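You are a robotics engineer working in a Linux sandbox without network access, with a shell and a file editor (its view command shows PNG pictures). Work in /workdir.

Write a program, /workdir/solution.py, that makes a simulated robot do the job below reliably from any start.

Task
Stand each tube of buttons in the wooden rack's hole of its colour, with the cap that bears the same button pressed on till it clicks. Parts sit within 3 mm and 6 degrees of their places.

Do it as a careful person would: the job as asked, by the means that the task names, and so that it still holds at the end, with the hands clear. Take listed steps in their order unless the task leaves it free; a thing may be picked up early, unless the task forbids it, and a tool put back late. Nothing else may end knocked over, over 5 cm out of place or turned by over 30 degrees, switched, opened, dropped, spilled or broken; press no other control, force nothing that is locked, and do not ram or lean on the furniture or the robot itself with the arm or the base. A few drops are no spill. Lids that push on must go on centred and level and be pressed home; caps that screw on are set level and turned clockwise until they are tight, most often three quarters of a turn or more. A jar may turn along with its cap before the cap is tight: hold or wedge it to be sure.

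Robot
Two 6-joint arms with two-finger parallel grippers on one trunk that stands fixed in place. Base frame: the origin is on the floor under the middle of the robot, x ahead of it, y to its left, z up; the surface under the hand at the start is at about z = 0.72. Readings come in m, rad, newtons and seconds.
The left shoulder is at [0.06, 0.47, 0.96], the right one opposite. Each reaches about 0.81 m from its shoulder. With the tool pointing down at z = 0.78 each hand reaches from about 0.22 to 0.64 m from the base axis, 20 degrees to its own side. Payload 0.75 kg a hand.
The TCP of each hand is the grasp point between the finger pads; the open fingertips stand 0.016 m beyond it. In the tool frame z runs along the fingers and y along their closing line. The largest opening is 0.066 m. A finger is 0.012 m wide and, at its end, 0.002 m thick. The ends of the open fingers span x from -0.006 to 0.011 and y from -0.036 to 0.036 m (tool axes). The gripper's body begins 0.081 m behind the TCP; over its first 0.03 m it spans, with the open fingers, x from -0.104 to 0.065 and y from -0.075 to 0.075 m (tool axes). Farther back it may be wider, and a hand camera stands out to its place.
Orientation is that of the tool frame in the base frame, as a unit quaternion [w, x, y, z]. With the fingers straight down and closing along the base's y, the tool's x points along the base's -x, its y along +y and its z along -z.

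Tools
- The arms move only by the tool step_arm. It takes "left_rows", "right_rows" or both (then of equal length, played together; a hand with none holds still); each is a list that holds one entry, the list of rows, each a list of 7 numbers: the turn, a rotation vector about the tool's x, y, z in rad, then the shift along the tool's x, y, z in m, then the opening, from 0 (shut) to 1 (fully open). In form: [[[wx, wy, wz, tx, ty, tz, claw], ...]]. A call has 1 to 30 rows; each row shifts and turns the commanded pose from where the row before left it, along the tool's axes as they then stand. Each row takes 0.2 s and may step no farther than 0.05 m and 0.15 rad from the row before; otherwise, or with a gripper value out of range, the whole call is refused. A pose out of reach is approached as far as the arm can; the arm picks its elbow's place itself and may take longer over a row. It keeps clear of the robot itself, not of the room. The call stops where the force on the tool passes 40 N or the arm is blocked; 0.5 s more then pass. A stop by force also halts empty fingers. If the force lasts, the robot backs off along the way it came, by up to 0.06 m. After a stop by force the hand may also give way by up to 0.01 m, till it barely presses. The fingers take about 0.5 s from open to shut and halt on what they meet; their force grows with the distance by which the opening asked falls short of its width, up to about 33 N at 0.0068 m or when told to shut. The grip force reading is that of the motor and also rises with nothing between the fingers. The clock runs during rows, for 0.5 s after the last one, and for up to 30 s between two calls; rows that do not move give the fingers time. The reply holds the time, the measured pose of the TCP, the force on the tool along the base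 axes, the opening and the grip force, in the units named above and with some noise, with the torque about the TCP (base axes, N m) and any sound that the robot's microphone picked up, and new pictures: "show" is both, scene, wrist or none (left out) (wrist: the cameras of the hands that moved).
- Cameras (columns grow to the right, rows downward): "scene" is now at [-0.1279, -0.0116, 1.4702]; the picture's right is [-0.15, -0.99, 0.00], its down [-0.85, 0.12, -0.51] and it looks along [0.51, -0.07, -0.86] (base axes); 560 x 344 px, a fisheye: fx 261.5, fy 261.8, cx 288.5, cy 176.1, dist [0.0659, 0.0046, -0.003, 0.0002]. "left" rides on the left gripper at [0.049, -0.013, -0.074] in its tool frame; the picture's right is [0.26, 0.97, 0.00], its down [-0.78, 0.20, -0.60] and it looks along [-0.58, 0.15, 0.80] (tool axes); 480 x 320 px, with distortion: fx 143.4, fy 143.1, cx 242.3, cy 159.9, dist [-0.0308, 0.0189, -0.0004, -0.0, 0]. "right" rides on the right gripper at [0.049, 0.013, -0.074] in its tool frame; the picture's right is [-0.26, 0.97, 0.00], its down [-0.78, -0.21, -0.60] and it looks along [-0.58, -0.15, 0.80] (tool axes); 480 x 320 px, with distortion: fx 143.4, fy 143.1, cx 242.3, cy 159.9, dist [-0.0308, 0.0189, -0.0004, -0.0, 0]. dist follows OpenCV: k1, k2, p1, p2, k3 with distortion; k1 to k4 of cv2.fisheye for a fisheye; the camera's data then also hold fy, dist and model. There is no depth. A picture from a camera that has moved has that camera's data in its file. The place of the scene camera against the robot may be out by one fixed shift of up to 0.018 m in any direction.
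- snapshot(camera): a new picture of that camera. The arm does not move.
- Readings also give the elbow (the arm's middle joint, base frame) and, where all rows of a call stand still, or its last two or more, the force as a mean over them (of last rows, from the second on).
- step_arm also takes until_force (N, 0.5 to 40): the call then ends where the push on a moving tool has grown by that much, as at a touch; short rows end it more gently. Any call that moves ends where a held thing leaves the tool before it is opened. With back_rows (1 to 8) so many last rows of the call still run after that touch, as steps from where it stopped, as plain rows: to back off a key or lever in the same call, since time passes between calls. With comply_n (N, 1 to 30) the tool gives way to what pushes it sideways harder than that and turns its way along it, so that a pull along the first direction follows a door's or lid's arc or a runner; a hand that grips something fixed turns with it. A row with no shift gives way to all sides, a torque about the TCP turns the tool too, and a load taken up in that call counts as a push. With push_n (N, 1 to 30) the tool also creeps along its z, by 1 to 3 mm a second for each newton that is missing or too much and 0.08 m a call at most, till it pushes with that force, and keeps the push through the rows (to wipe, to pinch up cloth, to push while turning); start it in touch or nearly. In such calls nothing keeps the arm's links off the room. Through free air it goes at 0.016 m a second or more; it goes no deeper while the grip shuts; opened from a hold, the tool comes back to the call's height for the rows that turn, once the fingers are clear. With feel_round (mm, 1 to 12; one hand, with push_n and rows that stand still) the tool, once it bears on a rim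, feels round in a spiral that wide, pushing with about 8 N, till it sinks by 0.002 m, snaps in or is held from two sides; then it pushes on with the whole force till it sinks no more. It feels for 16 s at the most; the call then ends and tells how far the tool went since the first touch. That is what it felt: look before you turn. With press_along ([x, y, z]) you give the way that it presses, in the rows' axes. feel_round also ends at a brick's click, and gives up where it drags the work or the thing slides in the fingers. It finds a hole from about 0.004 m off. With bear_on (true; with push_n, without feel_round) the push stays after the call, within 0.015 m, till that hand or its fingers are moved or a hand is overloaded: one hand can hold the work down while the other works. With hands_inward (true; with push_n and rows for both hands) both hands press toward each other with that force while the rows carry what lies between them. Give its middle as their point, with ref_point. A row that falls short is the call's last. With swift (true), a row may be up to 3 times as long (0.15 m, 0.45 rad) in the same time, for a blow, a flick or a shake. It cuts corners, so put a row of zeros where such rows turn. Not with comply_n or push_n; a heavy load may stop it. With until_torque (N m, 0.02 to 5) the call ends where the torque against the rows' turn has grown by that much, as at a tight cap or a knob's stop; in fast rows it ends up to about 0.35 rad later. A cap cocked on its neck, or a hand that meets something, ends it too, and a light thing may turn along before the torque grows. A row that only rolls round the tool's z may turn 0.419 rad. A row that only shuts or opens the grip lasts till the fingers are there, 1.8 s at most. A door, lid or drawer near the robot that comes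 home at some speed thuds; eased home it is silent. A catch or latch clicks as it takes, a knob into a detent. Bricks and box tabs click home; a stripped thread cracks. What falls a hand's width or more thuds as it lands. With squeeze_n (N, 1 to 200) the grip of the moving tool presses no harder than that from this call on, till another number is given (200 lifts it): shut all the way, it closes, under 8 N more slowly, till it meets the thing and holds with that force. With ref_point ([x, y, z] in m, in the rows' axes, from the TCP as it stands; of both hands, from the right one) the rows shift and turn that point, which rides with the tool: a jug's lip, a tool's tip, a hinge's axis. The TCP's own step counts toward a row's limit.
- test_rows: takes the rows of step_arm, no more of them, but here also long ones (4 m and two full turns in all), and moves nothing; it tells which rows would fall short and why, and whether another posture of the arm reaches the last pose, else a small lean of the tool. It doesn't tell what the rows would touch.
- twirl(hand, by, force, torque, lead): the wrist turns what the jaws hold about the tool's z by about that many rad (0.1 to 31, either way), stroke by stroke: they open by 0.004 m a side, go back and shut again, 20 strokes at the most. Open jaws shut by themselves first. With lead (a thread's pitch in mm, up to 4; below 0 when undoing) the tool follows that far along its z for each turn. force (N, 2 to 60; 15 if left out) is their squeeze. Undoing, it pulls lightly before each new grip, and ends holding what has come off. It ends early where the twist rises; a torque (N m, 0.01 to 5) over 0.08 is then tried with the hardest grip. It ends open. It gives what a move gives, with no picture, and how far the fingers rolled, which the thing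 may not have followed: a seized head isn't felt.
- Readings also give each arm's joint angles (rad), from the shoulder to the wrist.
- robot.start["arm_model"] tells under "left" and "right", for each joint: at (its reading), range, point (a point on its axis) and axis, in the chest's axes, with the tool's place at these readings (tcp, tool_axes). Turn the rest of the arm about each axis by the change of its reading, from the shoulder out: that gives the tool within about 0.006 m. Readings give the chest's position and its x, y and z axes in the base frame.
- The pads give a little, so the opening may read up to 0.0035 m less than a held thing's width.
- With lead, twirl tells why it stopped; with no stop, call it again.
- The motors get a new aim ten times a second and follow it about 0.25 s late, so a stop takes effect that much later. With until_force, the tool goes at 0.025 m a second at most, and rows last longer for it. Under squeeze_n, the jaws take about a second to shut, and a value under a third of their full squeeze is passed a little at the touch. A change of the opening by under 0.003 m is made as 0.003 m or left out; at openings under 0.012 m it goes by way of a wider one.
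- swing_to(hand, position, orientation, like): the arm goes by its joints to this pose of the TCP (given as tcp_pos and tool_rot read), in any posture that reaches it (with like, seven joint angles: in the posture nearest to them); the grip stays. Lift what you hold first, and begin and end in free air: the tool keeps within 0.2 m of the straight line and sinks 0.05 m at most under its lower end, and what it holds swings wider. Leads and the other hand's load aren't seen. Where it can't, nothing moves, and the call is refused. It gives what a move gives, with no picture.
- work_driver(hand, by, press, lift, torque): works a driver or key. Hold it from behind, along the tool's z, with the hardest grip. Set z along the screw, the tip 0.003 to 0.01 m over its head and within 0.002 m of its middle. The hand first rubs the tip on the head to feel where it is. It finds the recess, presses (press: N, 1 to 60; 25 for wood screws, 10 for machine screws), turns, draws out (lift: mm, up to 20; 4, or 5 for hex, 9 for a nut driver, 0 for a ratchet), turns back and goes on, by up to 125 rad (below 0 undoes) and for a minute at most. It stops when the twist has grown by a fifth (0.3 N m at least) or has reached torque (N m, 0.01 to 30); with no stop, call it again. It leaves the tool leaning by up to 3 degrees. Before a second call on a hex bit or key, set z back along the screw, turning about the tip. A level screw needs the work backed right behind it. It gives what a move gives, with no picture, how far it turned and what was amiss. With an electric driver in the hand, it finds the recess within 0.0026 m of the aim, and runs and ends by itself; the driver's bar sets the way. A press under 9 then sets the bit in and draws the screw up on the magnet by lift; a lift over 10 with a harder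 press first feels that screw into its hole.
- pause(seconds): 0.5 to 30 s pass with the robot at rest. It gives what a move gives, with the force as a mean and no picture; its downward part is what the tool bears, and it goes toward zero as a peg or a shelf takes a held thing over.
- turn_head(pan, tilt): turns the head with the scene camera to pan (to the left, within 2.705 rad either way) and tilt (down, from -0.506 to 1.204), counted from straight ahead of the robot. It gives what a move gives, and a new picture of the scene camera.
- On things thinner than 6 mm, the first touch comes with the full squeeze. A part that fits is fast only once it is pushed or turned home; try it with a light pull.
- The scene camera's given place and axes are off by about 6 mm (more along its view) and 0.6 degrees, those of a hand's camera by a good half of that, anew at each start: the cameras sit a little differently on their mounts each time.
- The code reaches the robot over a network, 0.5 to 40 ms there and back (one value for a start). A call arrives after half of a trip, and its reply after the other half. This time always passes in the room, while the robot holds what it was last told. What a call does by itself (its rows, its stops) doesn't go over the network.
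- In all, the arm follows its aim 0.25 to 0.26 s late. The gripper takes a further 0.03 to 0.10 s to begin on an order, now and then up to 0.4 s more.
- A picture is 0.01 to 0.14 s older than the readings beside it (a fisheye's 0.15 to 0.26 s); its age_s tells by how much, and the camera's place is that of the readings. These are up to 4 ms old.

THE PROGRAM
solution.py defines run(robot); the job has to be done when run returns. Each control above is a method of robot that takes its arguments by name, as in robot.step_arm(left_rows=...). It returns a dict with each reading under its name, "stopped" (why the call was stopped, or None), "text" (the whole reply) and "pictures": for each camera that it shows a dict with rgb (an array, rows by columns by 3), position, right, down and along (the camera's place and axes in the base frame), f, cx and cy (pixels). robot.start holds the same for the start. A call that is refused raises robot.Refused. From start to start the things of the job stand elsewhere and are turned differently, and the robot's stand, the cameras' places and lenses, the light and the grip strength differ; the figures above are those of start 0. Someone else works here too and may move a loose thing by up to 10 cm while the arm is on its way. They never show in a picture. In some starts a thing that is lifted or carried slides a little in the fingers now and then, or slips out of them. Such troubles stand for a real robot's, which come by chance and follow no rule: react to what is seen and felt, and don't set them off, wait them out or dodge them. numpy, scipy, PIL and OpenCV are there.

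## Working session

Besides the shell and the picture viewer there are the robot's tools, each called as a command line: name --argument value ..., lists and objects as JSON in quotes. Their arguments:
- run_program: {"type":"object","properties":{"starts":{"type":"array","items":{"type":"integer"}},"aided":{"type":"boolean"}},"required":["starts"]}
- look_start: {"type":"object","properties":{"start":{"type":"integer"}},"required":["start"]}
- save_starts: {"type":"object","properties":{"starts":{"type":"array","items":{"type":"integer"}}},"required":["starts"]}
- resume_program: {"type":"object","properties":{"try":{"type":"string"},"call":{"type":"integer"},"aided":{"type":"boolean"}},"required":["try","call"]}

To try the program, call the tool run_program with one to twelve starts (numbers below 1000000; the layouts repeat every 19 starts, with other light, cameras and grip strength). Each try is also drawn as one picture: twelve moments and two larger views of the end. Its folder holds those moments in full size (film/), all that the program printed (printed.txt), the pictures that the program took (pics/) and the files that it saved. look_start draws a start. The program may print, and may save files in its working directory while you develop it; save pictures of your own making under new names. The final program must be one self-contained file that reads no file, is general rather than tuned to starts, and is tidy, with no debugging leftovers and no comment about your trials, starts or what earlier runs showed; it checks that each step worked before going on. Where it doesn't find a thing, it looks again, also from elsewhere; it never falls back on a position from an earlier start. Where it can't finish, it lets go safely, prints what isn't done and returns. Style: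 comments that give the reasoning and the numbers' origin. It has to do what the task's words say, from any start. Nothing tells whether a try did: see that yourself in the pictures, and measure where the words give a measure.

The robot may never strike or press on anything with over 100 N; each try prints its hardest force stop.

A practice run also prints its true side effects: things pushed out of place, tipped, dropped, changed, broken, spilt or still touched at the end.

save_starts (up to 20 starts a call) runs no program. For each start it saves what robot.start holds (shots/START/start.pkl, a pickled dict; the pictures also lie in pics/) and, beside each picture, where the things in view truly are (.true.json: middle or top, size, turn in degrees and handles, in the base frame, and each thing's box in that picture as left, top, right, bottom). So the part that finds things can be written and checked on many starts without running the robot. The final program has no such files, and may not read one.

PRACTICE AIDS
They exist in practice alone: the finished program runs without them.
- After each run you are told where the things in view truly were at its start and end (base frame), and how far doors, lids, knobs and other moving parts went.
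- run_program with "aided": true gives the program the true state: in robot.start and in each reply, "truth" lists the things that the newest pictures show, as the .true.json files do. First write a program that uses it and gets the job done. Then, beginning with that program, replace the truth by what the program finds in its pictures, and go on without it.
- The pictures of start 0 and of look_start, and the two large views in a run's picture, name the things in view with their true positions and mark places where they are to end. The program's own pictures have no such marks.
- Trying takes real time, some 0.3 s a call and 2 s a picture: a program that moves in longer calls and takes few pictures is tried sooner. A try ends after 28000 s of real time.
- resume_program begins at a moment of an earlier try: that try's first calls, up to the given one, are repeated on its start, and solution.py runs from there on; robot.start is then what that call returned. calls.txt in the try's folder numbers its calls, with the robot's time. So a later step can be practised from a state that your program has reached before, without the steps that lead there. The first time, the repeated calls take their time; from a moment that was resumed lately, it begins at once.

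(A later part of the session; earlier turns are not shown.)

View /workdir/view/a.png

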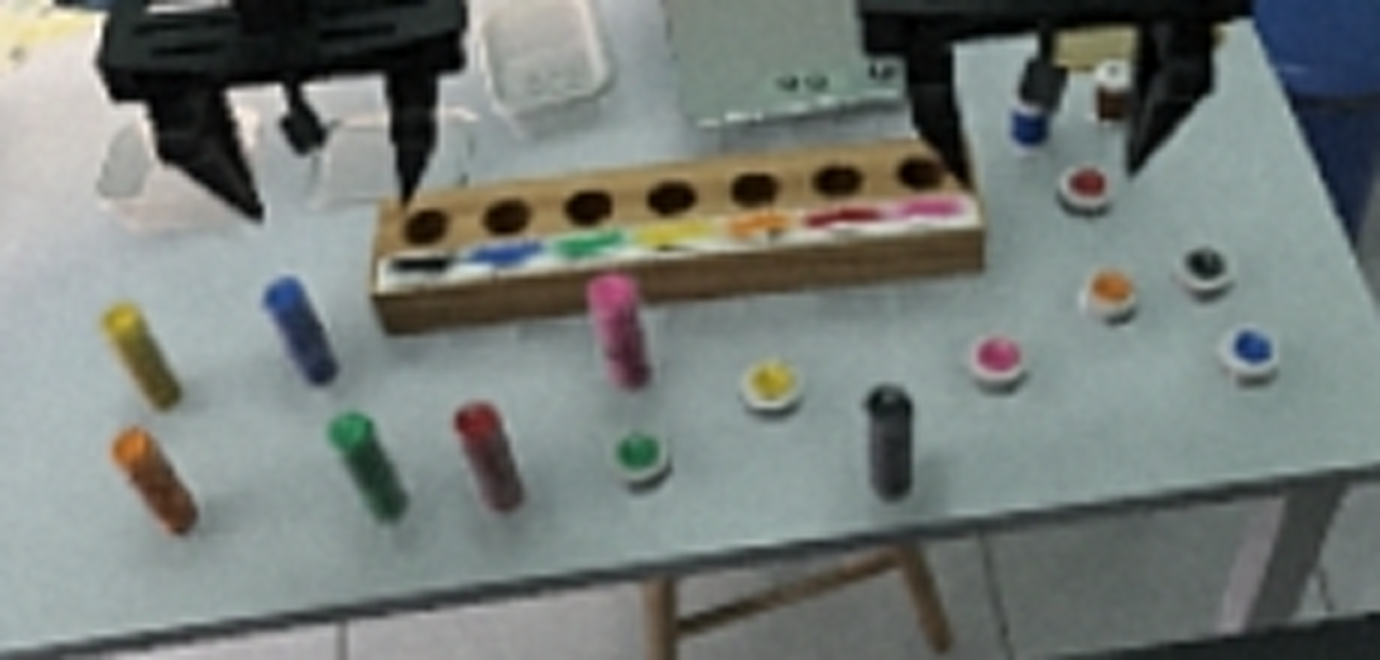

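View /workdir/view/b.png

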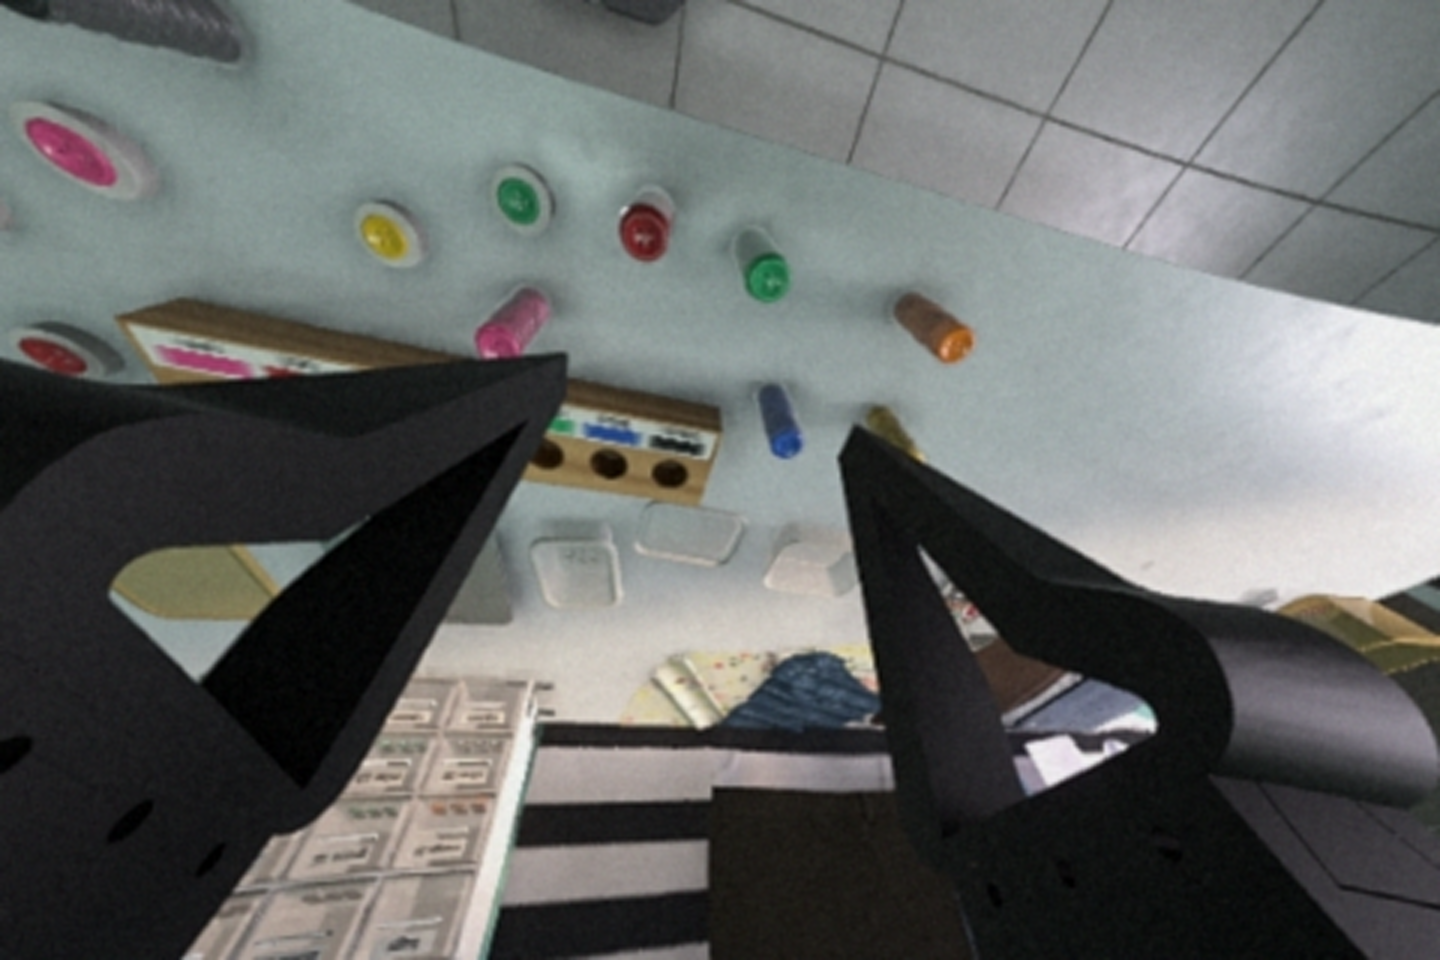

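```bash
cd /workdir; python3 -c "
import pickle, cv2, json, numpy as np
for s in range(10,19):
    d=pickle.load(open(f'shots/{s}/start.pkl','rb'))
    th={}
    for c in ['scene','left','right']:
        for t in json.load(open(f'shots/{s}/pics/000_{c}.true.json'))['things']:
            if 'size' in t or t['name'] not in th: th[t['name']]=t
            if 'size' not in t: print('   nosize',c,t)
    r=th['tube rack']
    tb=np.array([t['centre'] for n,t in th.items() if 'button tube' in n and 'centre' in t])
    cp=np.array([t['centre'] for n,t in th.items() if 'button cap' in n and 'centre' in t])
    al=np.vstack([tb,cp])[:,:2]
    D=np.linalg.norm(al[:,None]-al[None],axis=2)+np.eye(len(al))
    print(s,'rack',r.get('centre'),r.get('yaw'),len(tb),len(cp),'tubes x %.2f..%.2f y %.2f..%.2f'%(tb[:,0].min(),tb[:,0].max(),tb[:,1].min(),tb[:,1].max()),'caps x %.2f..%.2f y %.2f..%.2f'%(cp[:,0].min(),cp[:,0].max(),cp[:,1].min(),cp[:,1].max()),'mind %.3f'%D.min(), set((tuple(t.get('size',[])),t.get('tilt')) for n,t in th.items() if 'button' in n))
    print('    ',[(n,t.get('centre',t)) for n,t in th.items() if 'button tube' not in n and 'button cap' not in n and 'rack' not in n])
ims=[]
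for s in range(19):
    d=pickle.load(open(f'shots/{s}/start.pkl','rb'))
    ims.append(d['pictures']['scene']['rgb'][:,:,::-1].copy())
    cv2.putText(ims[-1],str(s),(10,30),0,1,(0,0,255),2)
cv2.imwrite('view/a.png',np.vstack([np.hstack(ims[2+i*3:2+i*3+3]) for i in range(3)]))
"
```

```text
   nosize scene {'name': 'scale tare button', 'centre': [0.537, -0.22, 0.739], 'handles': [[0.537, -0.22, 0.741]], 'moves': 'slides', 'axis': [0.0, 0.0, -1.0], 'now': -0.0, 'shut_open': [0.0, 0.002]}
   nosize left {'name': 'scale tare button', 'centre': [0.537, -0.22, 0.739], 'handles': [[0.537, -0.22, 0.741]], 'moves': 'slides', 'axis': [0.0, 0.0, -1.0], 'now': -0.0, 'shut_open': [0.0, 0.002], 'box': [18, 97, 34, 107]}
   nosize right {'name': 'scale tare button', 'centre': [0.537, -0.22, 0.739], 'handles': [[0.537, -0.22, 0.741]], 'moves': 'slides', 'axis': [0.0, 0.0, -1.0], 'now': -0.0, 'shut_open': [0.0, 0.002], 'box': [240, 151, 246, 157]}
10 rack [0.394, -0.096, 0.742] -90.0 7 6 tubes x 0.22..0.48 y -0.08..0.26 caps x 0.24..0.46 y -0.45..-0.01 mind 0.053 {((), None), ((0.037, 0.037, 0.016), 0), ((0.03, 0.03, 0.08), 0)}
     [('thread spool', [0.47, -0.31, 0.741]), ('scale tare button', [0.537, -0.22, 0.739])]
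11 rack [0.391, 0.121, 0.742] -89.0 7 7 tubes x 0.24..0.39 y 0.13..0.54 caps x 0.24..0.47 y -0.24..0.20 mind 0.058 {((0.037, 0.037, 0.016), 0), ((0.03, 0.03, 0.08), 0)}
     [('sorting tub lid', [0.535, 0.325, 0.723])]
12 rack [0.495, -0.08, 0.742] -90.0 7 7 tubes x 0.34..0.57 y -0.07..0.24 caps x 0.32..0.59 y -0.47..-0.23 mind 0.065 {((0.037, 0.037, 0.016), 0), ((0.03, 0.03, 0.08), 0)}
     [('thread spool', [0.57, -0.31, 0.741])]
13 rack [0.515, -0.001, 0.742] -89.0 7 7 tubes x 0.34..0.47 y -0.04..0.31 caps x 0.33..0.50 y -0.42..-0.08 mind 0.058 {((0.037, 0.037, 0.016), 0), ((0.03, 0.03, 0.08), 0)}
     [('thread spool', [0.57, -0.26, 0.741])]
14 rack [0.558, 0.08, 0.742] -88.0 7 7 tubes x 0.38..0.54 y -0.12..0.39 caps x 0.38..0.61 y -0.33..0.00 mind 0.063 {((0.037, 0.037, 0.016), 0), ((0.03, 0.03, 0.08), 0)}
     [('thread spool', [0.62, -0.16, 0.741])]
15 rack [0.503, -0.032, 0.742] -86.0 7 7 tubes x 0.31..0.44 y -0.06..0.35 caps x 0.33..0.53 y -0.39..0.05 mind 0.064 {((0.037, 0.037, 0.016), 0), ((0.03, 0.03, 0.08), 0)}
     [('thread spool', [0.57, -0.26, 0.741])]
16 rack [0.429, 0.044, 0.742] -89.0 7 7 tubes x 0.28..0.50 y -0.06..0.41 caps x 0.26..0.45 y -0.34..-0.01 mind 0.066 {((0.037, 0.037, 0.016), 0), ((0.03, 0.03, 0.08), 0)}
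     [('thread spool', [0.52, -0.21, 0.741])]
17 rack [0.534, 0.036, 0.742] -91.0 7 7 tubes x 0.41..0.63 y 0.08..0.44 caps x 0.38..0.56 y -0.34..0.01 mind 0.064 {((0.037, 0.037, 0.016), 0), ((0.03, 0.03, 0.08), 0)}
     [('thread spool', [0.62, -0.21, 0.741])]
18 rack [0.452, 0.045, 0.742] -91.0 7 7 tubes x 0.29..0.45 y 0.01..0.45 caps x 0.30..0.52 y -0.37..0.15 mind 0.054 {((0.037, 0.037, 0.016), 0), ((0.03, 0.03, 0.08), 0)}
     [('thread spool', [0.52, -0.21, 0.741])]
```

View /workdir/view/a.png

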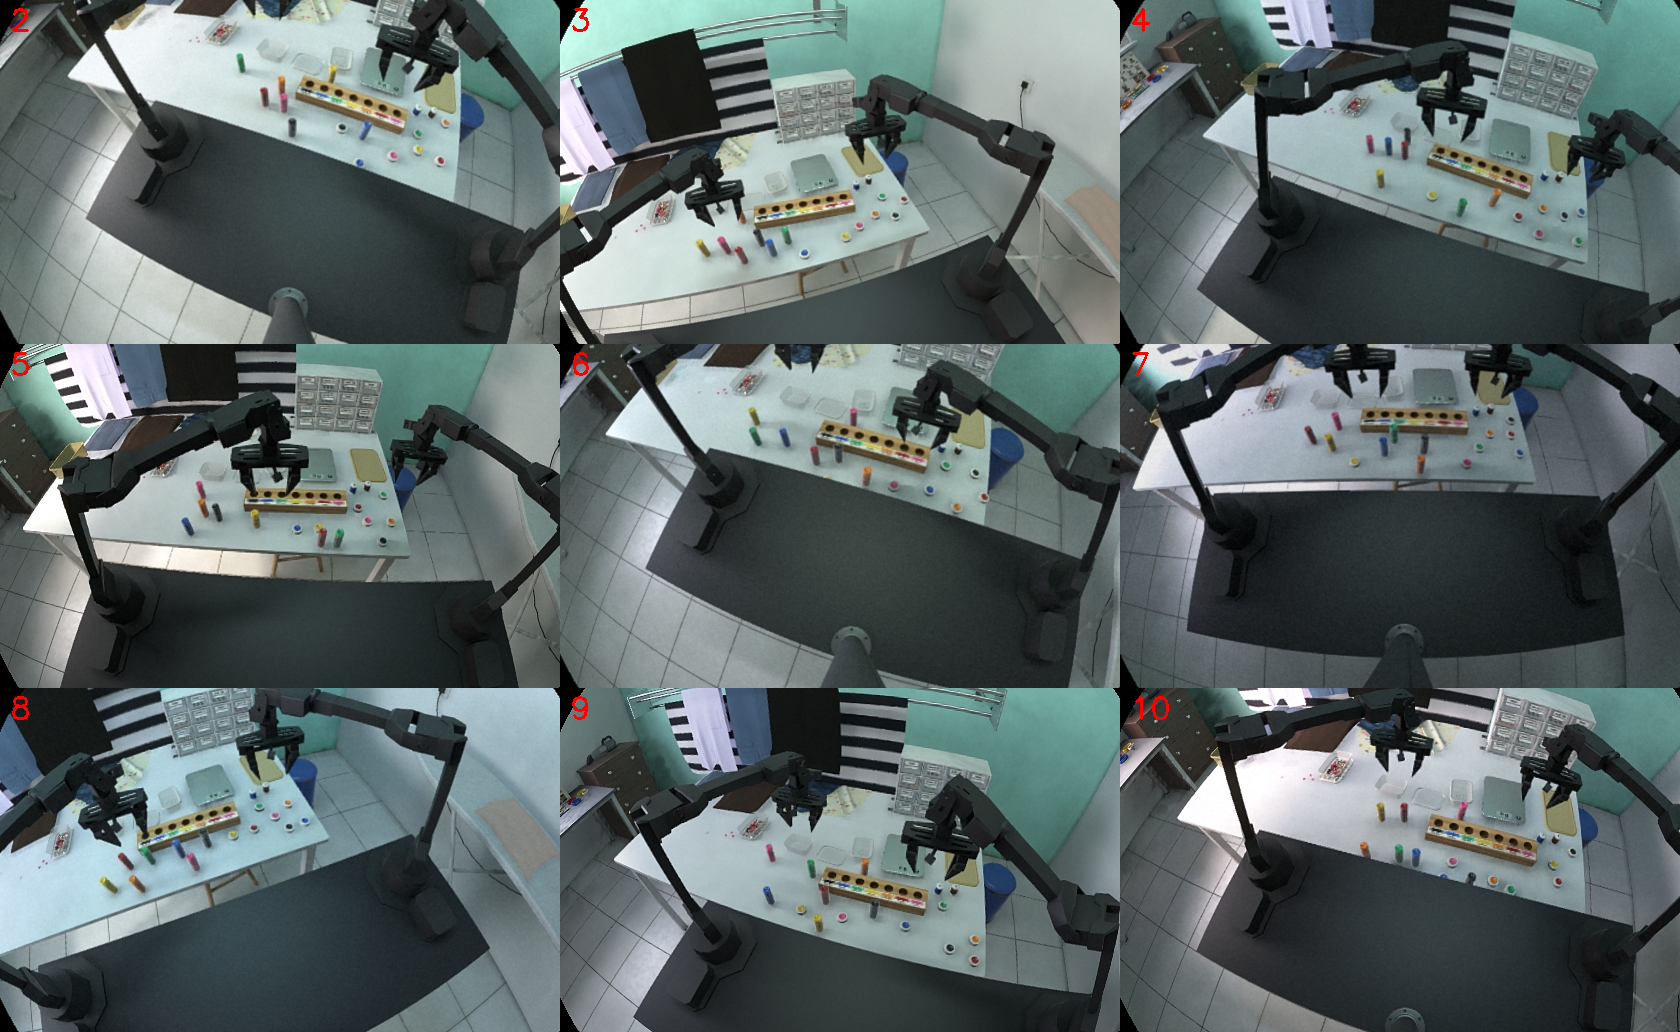

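```bash
cd /workdir; mkdir -p dev; cat > dev/lib0.py <<'EOF'
import pickle, time
import numpy as np, cv2
from scipy.spatial.transform import Rotation as Rot

def qmat(q): return Rot.from_quat([q[1],q[2],q[3],q[0]]).as_matrix()
def rv(v): return Rot.from_rotvec(v).as_matrix()
def lg(R): return Rot.from_matrix(R).as_rotvec()
DOWN=np.diag([-1.,1.,-1.])
SH={'left':np.array([.06,.47,.96]),'right':np.array([.06,-.47,.96])}
def toolR(az,tilt): return rv([0,0,az])@rv([0,-tilt,0])@DOWN
def radial(h,p): return np.arctan2(p[1]-SH[h][1],p[0]-SH[h][0])
LOG=[]
class Bot:
    def __init__(s,robot):
        s.r=robot; s.last=robot.start
        s.cp={h:np.array(robot.start[h+'_tcp_pos']) for h in SH}
        s.cR={h:qmat(robot.start[h+'_tool_rot']) for h in SH}
        s.claw={h:1.0 for h in SH}
        LOG.append(('start',robot.start))
    def pos(s,h): return np.array(s.last[h+'_tcp_pos'])
    def rot(s,h): return qmat(s.last[h+'_tool_rot'])
    def note(s,tag,res):
        s.last={**s.last,**res}
        LOG.append((tag,dict(res,cmd={h:(s.cp[h].copy(),s.cR[h].copy()) for h in SH})))
        return res
    def rows(s,h,p,R,step=.03,turn=.1,claw=None):
        p0,R0=s.cp[h],s.cR[h]
        w=lg(R0.T@R); n=int(max(1,np.ceil(np.linalg.norm(p-p0)/step),np.ceil(np.linalg.norm(w)/turn)))
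        c=s.claw[h] if claw is None else claw
        return [[*map(float,w/n),*map(float,(R0@rv(w*i/n)).T@(p-p0)/n),float(c)] for i in range(n)]
    def move(s,h,p,R=None,step=.03,turn=.1,claw=None,still=1,tag='',show=None,**kw):
        p=np.array(p,float); R=s.cR[h] if R is None else R
        rows=s.rows(h,p,R,step,turn,claw)
        if claw is not None: s.claw[h]=claw
        rows+=[[0,0,0,0,0,0,float(s.claw[h])]]*still
        s.cp[h],s.cR[h]=p,R
        for i in range(0,len(rows),30):
            k=dict(kw)
            if show and i+30>=len(rows): k['show']=show
            res=s.note(tag,s.r.step_arm(**{h+'_rows':[rows[i:i+30]]},**k))
        s.say(h,tag,res)
        return res
    def say(s,h,tag,res):
        print(tag,h,'t%.1f'%res['time_s'],'dp',np.round((s.pos(h)-s.cp[h])*1000,1),'dR',np.round(np.degrees(lg(s.rot(h)@s.cR[h].T)),1),'F',res[h+'_ft_force'],'gap',res[h+'_finger_gap'],res[h+'_grip_force'],res['stopped'] or '')
    def save(s): pickle.dump(LOG,open('log.pkl','wb'))
EOF
cat > dev/e1.py <<'EOF'
def run(robot):
    b=Bot(robot)
    print(robot.start.keys())
    T={t['name']:t for t in robot.start['truth']} if isinstance(robot.start['truth'],list) else robot.start['truth']
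    print(list(T)[:3])
    try:
        r=b.move('left',b.cp['left'],tag='zero'); print(r['text'][:1500])
        r=b.move('left',b.cp['left'],tag='zero')
        b.move('right',[.3,-.4,1.0],tag='park')
        h='left'
        for i,(p,t) in enumerate([([.42,.15,.92],0),([.46,.15,.88],0),([.50,.15,.88],20),([.54,.12,.87],35),([.56,.08,.86],35),([.56,.04,.85],35),([.56,.04,.81],35),([.56,.12,.81],35),([.56,.18,.81],35),([.56,.18,.81],20),([.56,.18,.81],0),([.56,.18,.85],0)]):
            b.move(h,p,toolR(radial(h,p),np.radians(t)),tag='v%d'%i,show='both' if i in (3,6) else 'wrist')
        p=np.array([.54,.16,.85]); R=toolR(radial(h,p),np.radians(30))
        b.move(h,p,R,tag='w',show='wrist')
        for d in ([1,0,0],[1,0,0],[1,0,0],[-1,0,0],[-1,0,0],[-1,0,0],[-1,0,0],[0,1,0],[0,1,0],[0,1,0],[0,-1,0],[0,-1,0],[0,-1,0],[0,-1,0],[0,0,1],[0,0,1],[0,0,1],[0,0,-1],[0,0,-1],[0,0,-1],[0,0,-1]):
            p=p+np.array(d)*.002
            b.move(h,p,R,tag='d%s'%d,show='wrist')
        print(robot.test_rows(left_rows=[[[0,0,0,0,0,.3,1]]])['text'])
    finally: b.save()
EOF
cat dev/lib0.py dev/e1.py > solution.py
```

```text
(no output)
```

run_program --starts '[0]' --aided true

```text
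start 0: the program ran to its end; ended at 43 s after 38 calls; force stops 0; side effects: none; picture: runs/003_start0/film.png
truly, at the start (base frame, m): tube rack middle [0.555, 0.03, 0.742], turned -92.0 degrees; black button tube middle [0.357, -0.077, 0.76], turned -72.0 degrees; blue button tube middle [0.5, 0.263, 0.76], turned -12.0 degrees; green button tube middle [0.392, 0.215, 0.76], turned 117.0 degrees; yellow button tube middle [0.502, 0.369, 0.76], turned 13.0 degrees; orange button tube middle [0.404, 0.347, 0.76], turned 119.0 degrees; red button tube middle [0.384, 0.145, 0.76], turned -68.0 degrees; pink button tube middle [0.462, 0.066, 0.76], turned -122.0 degrees; black button cap middle [0.483, -0.294, 0.728], turned -72.0 degrees; blue button cap middle [0.414, -0.304, 0.728], turned 63.0 degrees; green button cap middle [0.395, 0.065, 0.728], turned -45.0 degrees; yellow button cap middle [0.433, -0.017, 0.728], turned 105.0 degrees; orange button cap middle [0.472, -0.23, 0.728], turned -162.0 degrees; red button cap middle [0.562, -0.236, 0.728], turned 6.0 degrees; pink button cap middle [0.43, -0.152, 0.728], turned 45.0 degrees; thread spool middle [0.62, -0.21, 0.741], turned -90.0 degrees
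truly, at the end (base frame, m): tube rack middle [0.555, 0.03, 0.742], turned -92.0 degrees; black button tube middle [0.357, -0.077, 0.76], turned -72.0 degrees; blue button tube middle [0.5, 0.263, 0.76], turned -12.0 degrees; green button tube middle [0.392, 0.215, 0.76], turned 117.0 degrees; yellow button tube middle [0.502, 0.369, 0.76], turned 13.0 degrees; orange button tube middle [0.404, 0.347, 0.76], turned 119.0 degrees; red button tube middle [0.384, 0.145, 0.76], turned -68.0 degrees; pink button tube middle [0.462, 0.066, 0.76], turned -122.0 degrees; black button cap middle [0.483, -0.294, 0.728], turned -72.0 degrees; blue button cap middle [0.414, -0.304, 0.728], turned 63.0 degrees; green button cap middle [0.395, 0.065, 0.728], turned -45.0 degrees; yellow button cap middle [0.433, -0.017, 0.728], turned 105.0 degrees; orange button cap middle [0.472, -0.23, 0.728], turned -162.0 degrees; red button cap middle [0.562, -0.236, 0.728], turned 6.0 degrees; pink button cap middle [0.43, -0.152, 0.728], turned 45.0 degrees; sorting tub lid middle [0.685, 0.225, 0.723], turned -6.0 degrees
 
v10 left t19.7 dp [-0.5 -0.7  3.3] dR [-0.3 -0.1 -0.2] F [-26.7, 16.2, 0.7] gap 0.066 0.0 
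v11 left t20.9 dp [ -3.7   1.4 -16.2] dR [ 0.7  1.6 -0. ] F [-10.2, 6.1, -6.1] gap 0.066 0.0 
w left t22.8 dp [ -1.5   2.8 -15. ] dR [0.8 1.8 0.1] F [17.9, -11.3, -6.2] gap 0.066 0.1 
d[1, 0, 0] left t23.8 dp [ -3.8   2.6 -14.6] dR [0.8 1.8 0.1] F [6.0, -4.0, -5.8] gap 0.066 0.1 
d[1, 0, 0] left t24.7 dp [ -5.3   2.4 -14. ] dR [0.7 1.7 0.1] F [-5.6, 3.8, -6.2] gap 0.066 0.1 
d[1, 0, 0] left t25.7 dp [ -4.2   0.9 -10. ] dR [0.5 1.4 0.1] F [-8.3, 4.6, -3.8] gap 0.066 0.1 
d[-1, 0, 0] left t26.6 dp [-2.   0.9 -9.7] dR [0.5 1.4 0.1] F [6.4, -4.9, -2.1] gap 0.066 0.0 
d[-1, 0, 0] left t27.6 dp [-0.1  1.1 -9.8] dR [0.5 1.3 0.2] F [15.0, -9.2, -2.3] gap 0.066 0.0 
d[-1, 0, 0] left t28.5 dp [ -1.2   2.3 -13.3] dR [0.7 1.5 0.1] F [16.5, -9.7, -3.9] gap 0.066 0.0 
d[-1, 0, 0] left t29.5 dp [ -1.4   2.  -15.3] dR [0.7 1.7 0.1] F [17.6, -10.6, -4.9] gap 0.066 0.1 
d[0, 1, 0] left t30.4 dp [ -1.9   0.4 -15.3] dR [0.7 1.7 0.1] F [17.1, -11.1, -4.2] gap 0.066 0.0 
d[0, 1, 0] left t31.4 dp [ -2.9  -0.9 -15.4] dR [ 0.8  1.6 -0. ] F [17.3, -12.0, -6.1] gap 0.066 0.0 
d[0, 1, 0] left t32.3 dp [ -3.   -0.3 -15.5] dR [ 0.8  1.6 -0. ] F [16.9, -12.5, -5.2] gap 0.066 0.0 
d[0, -1, 0] left t33.3 dp [ -3.    1.8 -15.2] dR [ 0.8  1.6 -0. ] F [7.5, -5.4, -6.1] gap 0.066 0.0 
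d[0, -1, 0] left t34.2 dp [ -3.    3.1 -14.7] dR [0.7 1.7 0.1] F [2.0, 0.1, -7.3] gap 0.066 0.2 
d[0, -1, 0] left t35.2 dp [ -3.4   3.6 -13.8] dR [0.7 1.5 0.1] F [-6.2, 4.0, -5.2] gap 0.066 0.1 
d[0, -1, 0] left t36.1 dp [ -2.9   3.5 -11.4] dR [0.6 1.3 0.1] F [-6.3, 5.1, -4.8] gap 0.066 0.1 
d[0, 0, 1] left t37.1 dp [ -3.3   3.  -13.1] dR [0.7 1.4 0.1] F [-2.3, 2.4, -6.0] gap 0.066 0.1 
d[0, 0, 1] left t38.0 dp [ -3.6   3.2 -15.1] dR [0.8 1.6 0.1] F [-2.7, 0.9, -6.6] gap 0.066 0.1 
d[0, 0, 1] left t39.0 dp [ -4.    3.5 -16.9] dR [0.9 1.7 0. ] F [-3.9, 3.5, -8.3] gap 0.066 0.0 
d[0, 0, -1] left t40.0 dp [ -3.8   3.3 -14.3] dR [0.9 1.7 0. ] F [-0.9, 1.8, -5.5] gap 0.066 0.0 
d[0, 0, -1] left t40.9 dp [ -3.1   2.7 -11.6] dR [ 0.7  1.5 -0. ] F [1.6, -0.4, -3.3] gap 0.066 0.1 
d[0, 0, -1] left t41.9 dp [-2.5  2.3 -9.2] dR [0.6 1.3 0.1] F [3.5, -1.9, -2.4] gap 0.066 0.0 
d[0, 0, -1] left t42.8 dp [-1.6  1.5 -6.3] dR [0.4 1.  0.1] F [1.8, -1.7, -1.5] gap 0.066 0.0 
left hand would fall short: row 1 (row 1: joint 2 at its end (1 is at the shoulder); short by 0.111 m and 0.0 rad; no clear posture reaches the last pose from here)
```

```bash
cd /workdir; ls runs/003_start0 runs/003_start0/pics | head -30; head -c 4200 runs/003_start0/printed.txt; python3 -c "
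import pickle,cv2,numpy as np
L=pickle.load(open('runs/003_start0/log.pkl','rb'))
ims=[cv2.resize(r['pictures']['left']['rgb'][:,:,::-1],None,fx=1.6,fy=1.6,interpolation=cv2.INTER_CUBIC) for t,r in L if t in('v1','v3','v6','v10')]
cv2.imwrite('view/a.png',np.vstack([np.hstack(ims[:2]),np.hstack(ims[2:])]))
"
```

```text
runs/003_start0:
calls.txt
film
film.png
log.pkl
pics
printed.txt
solution.py

runs/003_start0/pics:
000_left.json
000_left.png
000_right.json
000_right.png
000_scene.json
000_scene.png
004_left.json
004_left.png
006_left.json
006_left.png
007_left.json
007_left.png
008_left.json
008_left.png
008_scene.json
008_scene.png
009_left.json
009_left.png
010_left.json
010_left.png
dict_keys(['stopped', 'text', 'time_s', 'left_tcp_pos', 'left_tool_rot', 'left_ft_force', 'left_torque', 'left_finger_gap', 'left_grip_force', 'left_joint angles', 'left_elbow', 'right_tcp_pos', 'right_tool_rot', 'right_ft_force', 'right_torque', 'right_finger_gap', 'right_grip_force', 'right_joint angles', 'right_elbow', 'chest position', 'chest axes', 'head pan, tilt', 'truth', 'pictures', 'arm_model'])
['tube rack', 'black button tube', 'blue button tube']
zero left t1.0 dp [-0.1  0.3  0.1] dR [ 0.1 -0.  -0. ] F [-4.7, 4.3, -3.0] gap 0.066 0.1 
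time_s: 1.0
left_tcp_pos: [0.3821, 0.1705, 0.9861]
left_tool_rot: [-0.004, 0.0, 1.0, 0.005]
left_ft_force: [-4.7, 4.3, -3.0]
left_mean force: [-4.03, 4.28, -2.8]
left_torque: [-0.28, -0.2, -0.02]
left_finger_gap: 0.066
left_grip_force: 0.1
left_joint angles: [0.75, 0.3, 0.0, 1.414, 0.0, 1.442, 0.749]
left_elbow: [0.167, 0.3712, 1.229]
right_tcp_pos: [0.3252, -0.1398, 1.0042]
right_tool_rot: [-0.003, -0.001, 1.0, -0.005]
right_ft_force: [-0.3, -1.3, -1.6]
right_mean force: [-0.99, -1.27, -0.4]
right_torque: [0.03, -0.09, 0.0]
right_finger_gap: 0.066
right_grip_force: 0.2
right_joint angles: [0.895, 0.236, 0.0, 1.449, -0.002, 1.47, 0.894]
right_elbow: [0.14, -0.37, 1.238]
left joints allow a turn about the tool's z of: [3.665, -2.269]
chest position: [-0.0, -0.0001, 0.9601]
chest axes: [[1.0, 0.0, 0.0], [0.0, 1.0, 0.0], [0.0, 0.0, 1.0]]
head pan, tilt: [-0.147, 1.03]
zero left t1.9 dp [-0.1  0.2  0.2] dR [ 0.1 -0.  -0. ] F [-3.5, 3.7, -3.2] gap 0.066 0.1 
park right t4.4 dp [ 1.7  1.5 -1. ] dR [ 0.5  0.5 -0. ] F [11.9, 4.4, 1.9] gap 0.066 0.1 
v0 left t6.8 dp [-2.5  1.5  4.2] dR [-0.  -0.1  0.2] F [-12.2, 11.1, -1.3] gap 0.066 0.1 
v1 left t7.9 dp [-3.4  0.6  3.5] dR [ 0.2  0.2 -0.1] F [-16.4, 12.5, -0.3] gap 0.066 0.1 
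v2 left t9.5 dp [ -2.3   0.4 -13.9] dR [0.9 1.3 0. ] F [16.8, -13.1, -2.4] gap 0.066 0.0 
v3 left t10.8 dp [ 1.1 -2.   9.9] dR [-0.6 -0.5 -0.2] F [3.5, -3.8, 5.8] gap 0.066 0.0 
v4 left t12.0 dp [-0.4  2.3  3.8] dR [-0.2 -0.1  0.1] F [-18.2, 13.3, 0.7] gap 0.066 0.0 
v5 left t13.2 dp [0.5 2.4 2.1] dR [ 0.  -0.   0.1] F [-19.7, 17.0, 0.5] gap 0.066 0.1 
v6 left t14.3 dp [ 3.3 -0.9  8.2] dR [-0.4 -0.5  0. ] F [5.0, -4.0, 5.1] gap 0.066 0.1 
v7 left t15.7 dp [ -3.9   0.8 -18.3] dR [ 1.   1.8 -0.2] F [17.1, -12.3, -7.9] gap 0.066 0.0 
v8 left t16.8 dp [ -3.3  -0.2 -15.8] dR [ 0.8  1.7 -0.2] F [15.0, -10.8, -8.0] gap 0.066 0.2 
v9 left t18.2 dp [-2.5 -0.4  3.8] dR [-0.4  0.1 -0.1] F [-17.4, 10.0, 0.9] gap 0.066 0.0 
v10 left t19.7 dp [-0.5 -0.7  3.3] dR [-0.3 -0.1 -0.2] F [-26.7, 16.2, 0.7] gap 0.066 0.0 
v11 left t20.9 dp [ -3.7   1.4 -16.2] dR [ 0.7  1.6 -0. ] F [-10.2, 6.1, -6.1] gap 0.066 0.0 
w left t22.8 dp [ -1.5   2.8 -15. ] dR [0.8 1.8 0.1] F [17.9, -11.3, -6.2] gap 0.066 0.1 
d[1, 0, 0] left t23.8 dp [ -3.8   2.6 -14.6] dR [0.8 1.8 0.1] F [6.0, -4.0, -5.8] gap 0.066 0.1 
d[1, 0, 0] left t24.7 dp [ -5.3   2.4 -14. ] dR [0.7 1.7 0.1] F [-5.6, 3.8, -6.2] gap 0.066 0.1 
d[1, 0, 0] left t25.7 dp [ -4.2   0.9 -10. ] dR [0.5 1.4 0.1] F [-8.3, 4.6, -3.8] gap 0.066 0.1 
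d[-1, 0, 0] left t26.6 dp [-2.   0.9 -9.7] dR [0.5 1.4 0.1] F [6.4, -4.9, -2.1] gap 0.066 0.0 
d[-1, 0, 0] left t27.6 dp [-0.1  1.1 -9.8] dR [0.5 1.3 0.2] F [15.0, -9.2, -2.3] gap 0.066 0.0 
d[-1, 0, 0] left t28.5 dp [ -1.2   2.3 -13.3] dR [0.7 1.5 0.1] F [16.5, -9.7, -3.9] gap 0.066 0.0 
d[-1, 0, 0] left t29.5 dp [ -1.4   2.  -15.3] dR [0.7 1.7 0.1] F [17.6, -10.6, -4.9] gap 0.066 0.1 
d[0, 1, 0] left t30.4 dp [ -1.9   0.4 -15.3] dR [0.7 1.7 0.1] F [17.1, -11.1, -4.2] gap 0.066 0.0 
d[0, 1, 0] left t31.4 dp [ -2.9  -0.9 -15.4] dR [ 0.8  1.6 -0. ] F [17.3, -12.0, -6.1] gap 0.066 0.0 
d[0, 1, 0] left t32.3 dp [ -3.   -0.3 -15.5] dR [ 0.8  1.6 -0. ] F [16.9, -12.5, -5.2] gap 0.066 0.0 
d[0, -1, 0] left t33.3 dp [ -3.    1.8 -15.2] dR [ 0.8  1.6 -0. ] F [7.5, -5.4, -6.1] gap 0.066 0.0 
d[0, -1, 0] left t34.2 dp [ -3.    3.1 -14.7] dR [0.7 1.7 0.1] F [2.0, 0.1, -7.3] gap 0.066 0.2 
d[0, -1, 0] left t35.2 dp [ -3.4   3.6 -13.8] dR [0.7 1.5 0.1] F [-6.2, 4.0, -5.2] gap 0.066 0.1 
d[0, -1, 0] left t36.1 dp [ -2.9   3.5 -11.4] dR [0.6 1.3 0.1] F [-6.3, 5.1, -4.8] gap 0.066 0.1 
d[0, 0, 1] left t37.1 dp [ -3.3   
```

View /workdir/view/a.png

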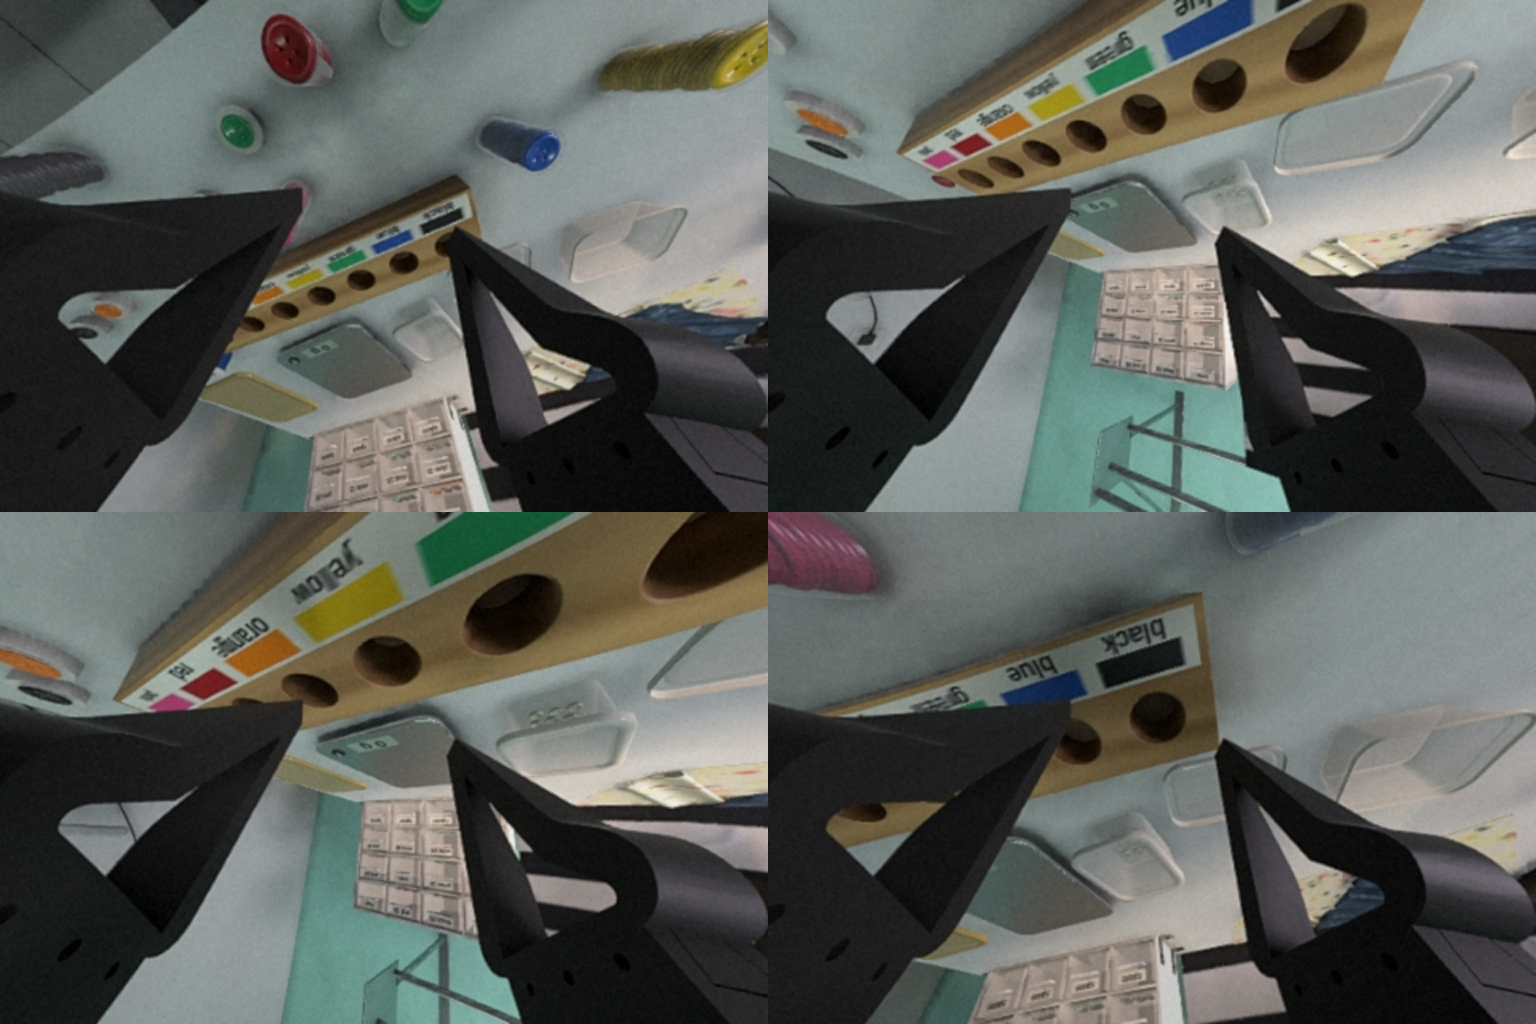

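```bash
cd /workdir; cat > dev/kin.py <<'EOF'
import numpy as np
from scipy.spatial.transform import Rotation as Rot
class Kin:
    def __init__(s,start,h):
        m=start['arm_model'][h]; k=[0,1,3,4,5,6]; s.k=k
        s.c=np.array(start['chest position'])
        s.at=np.array(m['at'])[k]; s.P=np.array(m['point'])[k]+s.c; s.A=np.array(m['axis'])[k]
        s.A/=np.linalg.norm(s.A,axis=1)[:,None]
        s.p=np.array(m['tcp'])+s.c; s.R=Rot.from_matrix(np.array(m['tool_axes']).T).as_matrix()
        s.range=np.array(m['range'])[k]
    def fk(s,q):
        R=np.eye(3);t=np.zeros(3);A=[];P=[]
        for i in range(6):
            A.append(R@s.A[i]);P.append(R@s.P[i]+t)
            Q=Rot.from_rotvec(s.A[i]*(q[i]-s.at[i])).as_matrix()
            t=t+R@(s.P[i]-Q@s.P[i]);R=R@Q
        p=R@s.p+t;A=np.array(A);P=np.array(P)
        return p,R@s.R,np.vstack([np.cross(A,p-P).T,A.T])
    def ik(s,p,R,q):
        q=np.array(q,float)
        for _ in range(50):
            a,B,J=s.fk(q); e=np.r_[p-a,Rot.from_matrix(R@B.T).as_rotvec()]
            if np.abs(e).max()<1e-7:break
            d=np.linalg.solve(J.T@J+1e-8*np.eye(6),J.T@e); q+=d/max(1,np.abs(d).max()/.3)
        return q
EOF
cat > dev/a1.py <<'EOF'
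import sys,pickle; sys.path.insert(0,'dev')
from lib0 import *; from kin import Kin
np.set_printoptions(precision=1,suppress=True,linewidth=200,floatmode='fixed')
L=pickle.load(open('runs/003_start0/log.pkl','rb')); K=Kin(L[0][1],'left')
qp=None
for t,r in L[1:]:
    q=np.array(r['left_joint angles'])[K.k]; p,R,J=K.fk(q)
    qm=K.ik(np.array(r['left_tcp_pos']),qmat(r['left_tool_rot']),q)
    qc=K.ik(*r['cmd']['left'],q)
    tau=J.T@np.r_[r.get('left_mean force',r['left_ft_force']),r['left_torque']]
    if qp is not None: print('%-12s'%t,'fkerr',(p-r['left_tcp_pos'])*1e3,'moved',(q-qp)*1e3,'cmd-q',(qc-q)*1e3,'tau*10',tau*10)
    qp=q
EOF
python3 dev/a1.py
```

```text
zero         fkerr [-0.4 -0.2  0.3] moved [0.0 0.0 0.0 0.0 0.0 0.0] cmd-q [-0.8 -0.1  1.9  0.1 -4.2 -0.6] tau*10 [-1.9  9.0 20.5 -0.1  8.7 -0.0]
park         fkerr [-0.5 -0.1  0.1] moved [0.0 0.0 0.0 0.0 0.0 0.0] cmd-q [-0.8 -0.1  1.9  0.1 -4.2 -0.6] tau*10 [-0.4  3.5 14.3  0.2  7.5 -0.0]
v0           fkerr [ 0.2 -0.4  0.2] moved [ -22.0  169.0  -54.0    0.0 -131.0 -746.0] cmd-q [-1.5 14.2 -8.4 -0.0 -3.3 -4.0] tau*10 [-0.7 15.9 53.2 -0.8 36.8 -0.1]
v1           fkerr [ 0.7 -0.0  0.6] moved [ -51.0  152.0 -121.0    0.0  -25.0   -3.0] cmd-q [-2.4 11.0 -5.2 -0.0 -9.2 -1.0] tau*10 [ 2.3 20.5 63.0  1.7 44.5  0.4]
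v2           fkerr [-0.3  0.2 -0.4] moved [ -47.0  -69.0  224.0    2.0 -478.0    0.0] cmd-q [ -1.4 -27.5   2.8  -1.9  -4.8  -1.1] tau*10 [  4.3  -3.6 -56.4   0.1 -35.4  -0.8]
v3           fkerr [ 0.4 -0.2  0.6] moved [   0.0   22.0    8.0    7.0 -335.0  -10.0] cmd-q [-0.1 13.3  9.7 -8.8 -9.4  8.7] tau*10 [  6.0 -34.9 -33.6   0.9 -11.2  -0.0]
v4           fkerr [-0.4 -0.1  0.2] moved [  30.0  143.0 -207.0   -7.0   75.0    8.0] cmd-q [  2.3  13.8 -12.5  -1.8   1.3   0.8] tau*10 [ 4.1 13.6 57.4  0.5 32.4 -0.0]
v5           fkerr [-0.0 -0.1 -0.0] moved [  47.0  114.0 -175.0   -2.0   63.0   -1.0] cmd-q [ 3.1  7.9 -8.2  0.1  1.0  1.8] tau*10 [-1.0 21.3 63.8 -0.7 38.5 -0.2]
v6           fkerr [0.3 0.3 0.3] moved [  0.0  64.0   0.0   2.0 -75.0   0.0] cmd-q [ 3.1  7.7 10.6 -1.8 -6.6  1.8] tau*10 [ -1.7 -39.0 -34.2   0.0 -12.5   0.3]
v7           fkerr [ 0.1  0.4 -0.5] moved [ -96.0 -117.0  318.0   10.0 -152.0  -11.0] cmd-q [ -0.5 -35.8  12.8 -11.7 -14.3  12.6] tau*10 [  1.7  16.0 -40.2  -0.2 -23.1  -0.4]
v8           fkerr [-0.5 -0.5 -0.1] moved [-82.0 -92.0 178.0  -5.0 -93.0   7.0] cmd-q [ -3.6 -31.8   9.7  -6.5  -8.2   5.5] tau*10 [ 10.4  15.7 -39.0   0.4 -21.7  -0.6]
v9           fkerr [0.6 0.2 0.6] moved [  -4.0   40.0 -243.0    3.0  430.0   -2.0] cmd-q [  0.4  14.4 -12.5  -9.9   2.5   7.9] tau*10 [ 0.3 21.0 60.2  0.3 33.9  0.4]
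v10          fkerr [0.3 0.5 0.4] moved [   0.0  265.0 -557.0   -7.0  642.0    6.0] cmd-q [ 0.4  9.1 -5.3 -3.0 -0.3  2.0] tau*10 [-3.6 38.4 76.1 -0.6 59.1  0.1]
v11          fkerr [0.3 0.1 0.1] moved [  0.0  -3.0 -62.0   0.0  98.0   0.0] cmd-q [  0.4 -27.5  -1.0  -3.0  -1.0   2.0] tau*10 [-1.3 46.6 43.1  0.4 20.0  0.4]
w            fkerr [-0.1 -0.3 -0.6] moved [  44.0 -375.0  799.0    9.0 -943.0   -9.0] cmd-q [  4.2 -31.1   9.5 -11.8 -12.5  10.7] tau*10 [ -1.6  12.4 -46.0   0.5 -27.8   0.7]
d[1, 0, 0]   fkerr [-0.0  0.3 -0.5] moved [ 0.0 -2.0  2.0 -2.0  0.0  3.0] cmd-q [  2.0 -24.3  -1.4  -7.5  -8.4   3.7] tau*10 [ 0.5 25.8 -2.3  0.6 -5.4  0.4]
d[1, 0, 0]   fkerr [ 0.0  0.1 -0.5] moved [ 0.0  0.0 -2.0  0.0  0.0  0.0] cmd-q [ -0.3 -19.4  -8.3  -5.2  -4.3  -0.3] tau*10 [-0.7 40.5 41.1 -0.6 14.5 -0.4]
d[1, 0, 0]   fkerr [-0.6 -0.4  0.3] moved [  0.0  -2.0 -12.0   4.0   6.0  -5.0] cmd-q [ -2.6 -12.5  -5.4  -6.9  -6.2   0.8] tau*10 [ 3.6 29.6 41.3  0.2 16.8 -0.3]
d[-1, 0, 0]  fkerr [-0.8 -0.4  0.0] moved [0.0 0.0 0.0 0.0 0.0 0.0] cmd-q [ -0.3 -17.4   3.7  -9.2 -10.3   4.7] tau*10 [  3.8   4.0 -17.6   0.6 -10.4  -0.1]
d[-1, 0, 0]  fkerr [-0.5 -0.3  0.1] moved [ 0.0  0.0  0.0 -4.0  0.0  4.0] cmd-q [  2.0 -22.3  12.6  -7.5 -14.4   4.7] tau*10 [ -2.1  -4.4 -46.8   0.0 -25.2   0.2]
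d[-1, 0, 0]  fkerr [-0.3  0.4 -0.6] moved [ 0.0  0.0 14.0  0.0 -7.0  1.0] cmd-q [  4.2 -27.1   7.5  -9.8 -11.5   7.7] tau*10 [ -4.5   2.0 -47.1   0.3 -26.5   0.7]
d[-1, 0, 0]  fkerr [ 0.1  0.2 -0.5] moved [ 3.0  0.0  7.0 -3.0 -6.0  4.0] cmd-q [  3.6 -32.0   9.4  -9.2  -9.5   7.8] tau*10 [ -3.9   5.6 -48.7   0.2 -27.9   0.6]
d[0, 1, 0]   fkerr [0.2 0.0 0.3] moved [ 0.0 -3.0  3.0  0.0 -1.0  0.0] cmd-q [ -0.0 -32.1  12.1  -5.5 -11.1   1.5] tau*10 [  0.4   2.2 -50.4  -0.3 -28.1  -0.3]
d[0, 1, 0]   fkerr [ 0.1 -0.2  0.6] moved [ 0.0 -4.0  7.0  2.0 -4.0 -4.0] cmd-q [ -3.6 -31.1  10.7  -3.7  -9.6  -1.0] tau*10 [  4.1  12.1 -46.2   0.4 -27.4  -0.3]
d[0, 1, 0]   fkerr [0.1 0.1 0.1] moved [-5.0 -3.0  7.0  5.0 -2.0 -7.0] cmd-q [ -2.2 -31.2   9.3  -4.9 -10.2  -0.5] tau*10 [  8.4   7.2 -49.1   1.0 -27.9  -0.5]
d[0, -1, 0]  fkerr [ 0.1 -0.0 -0.2] moved [0.0 0.0 0.0 0.0 0.0 0.0] cmd-q [  1.4 -28.1   3.7  -8.7  -7.6   6.0] tau*10 [ 2.3 23.4 -9.7  1.0 -9.9  0.6]
d[0, -1, 0]  fkerr [-0.3  0.0 -0.7] moved [ 2.0  0.0  0.0 -4.0  0.0  6.0] cmd-q [  3.0 -25.1  -1.9  -8.5  -5.1   6.5] tau*10 [-6.9 37.4 17.9 -0.6  2.2  0.5]
d[0, -1, 0]  fkerr [ 0.1 -0.1  0.3] moved [ 3.0 -2.0 -2.0 -3.0  0.0  7.0] cmd-q [  3.6 -20.0  -5.6  -9.2  -2.5   5.8] tau*10 [-0.3 35.4 39.9  0.3 14.8  0.4]
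d[0, -1, 0]  fkerr [-0.0 -0.5  0.1] moved [ 4.0  0.0 -8.0 -4.0  6.0  3.0] cmd-q [  3.1 -16.8  -3.4  -8.9  -5.9   9.1] tau*10 [-4.8 33.5 40.3 -0.3 15.2  0.3]
d[0, 0, 1]   fkerr [-0.0  0.4 -0.5] moved [ 0.0  0.0  0.0 -1.0  3.0  2.0] cmd-q [  3.1 -20.3  -4.8  -7.8  -4.0   7.1] tau*10 [-4.5 35.5 29.4 -0.3  9.0  0.3]
d[0, 0, 1]   fkerr [ 0.1  0.3 -0.3] moved [ 0.0  0.0 -2.0  0.0  5.0  0.0] cmd-q [  3.1 -23.7  -4.3  -7.8  -4.1   7.0] tau*10 [ 4.0 37.4 28.9  0.7  7.7  0.1]
d[0, 0, 1]   fkerr [0.4 0.1 0.8] moved [ 0.0 -2.0 -2.0  0.0  6.0  1.0] cmd-q [  3.1 -25.1  -3.8  -7.7  -5.1   6.0] tau*10 [-4.9 49.8 42.9 -0.4 13.5  0.4]
d[0, 0, -1]  fkerr [-0.4 -0.7  0.2] moved [2.0 0.0 0.0 0.0 0.0 0.0] cmd-q [  1.1 -21.7  -2.3  -7.8 -10.1   6.0] tau*10 [-5.8 34.2 26.0 -0.6  9.3  0.3]
d[0, 0, -1]  fkerr [ 0.0 -0.8  0.6] moved [ 0.0  0.0 -2.0  0.0 -4.0 -1.0] cmd-q [  1.1 -18.3   1.2  -7.8 -11.0   7.1] tau*10 [-3.3 20.5 10.0 -0.2  4.1  0.3]
d[0, 0, -1]  fkerr [-0.1 -0.7  0.4] moved [ 0.0  0.0  0.0  0.0 -3.0  0.0] cmd-q [  1.1 -14.8   2.6  -7.9 -12.9   7.1] tau*10 [-1.8 12.6 -1.2 -0.1 -1.0  0.1]
d[0, 0, -1]  fkerr [-0.1 -0.7  0.2] moved [ 0.0  0.0  0.0  1.0 -7.0  0.0] cmd-q [  1.1 -11.3   4.0  -8.9 -10.8   7.2] tau*10 [ 2.5  8.5 -0.0  0.5  0.0  0.0]
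```

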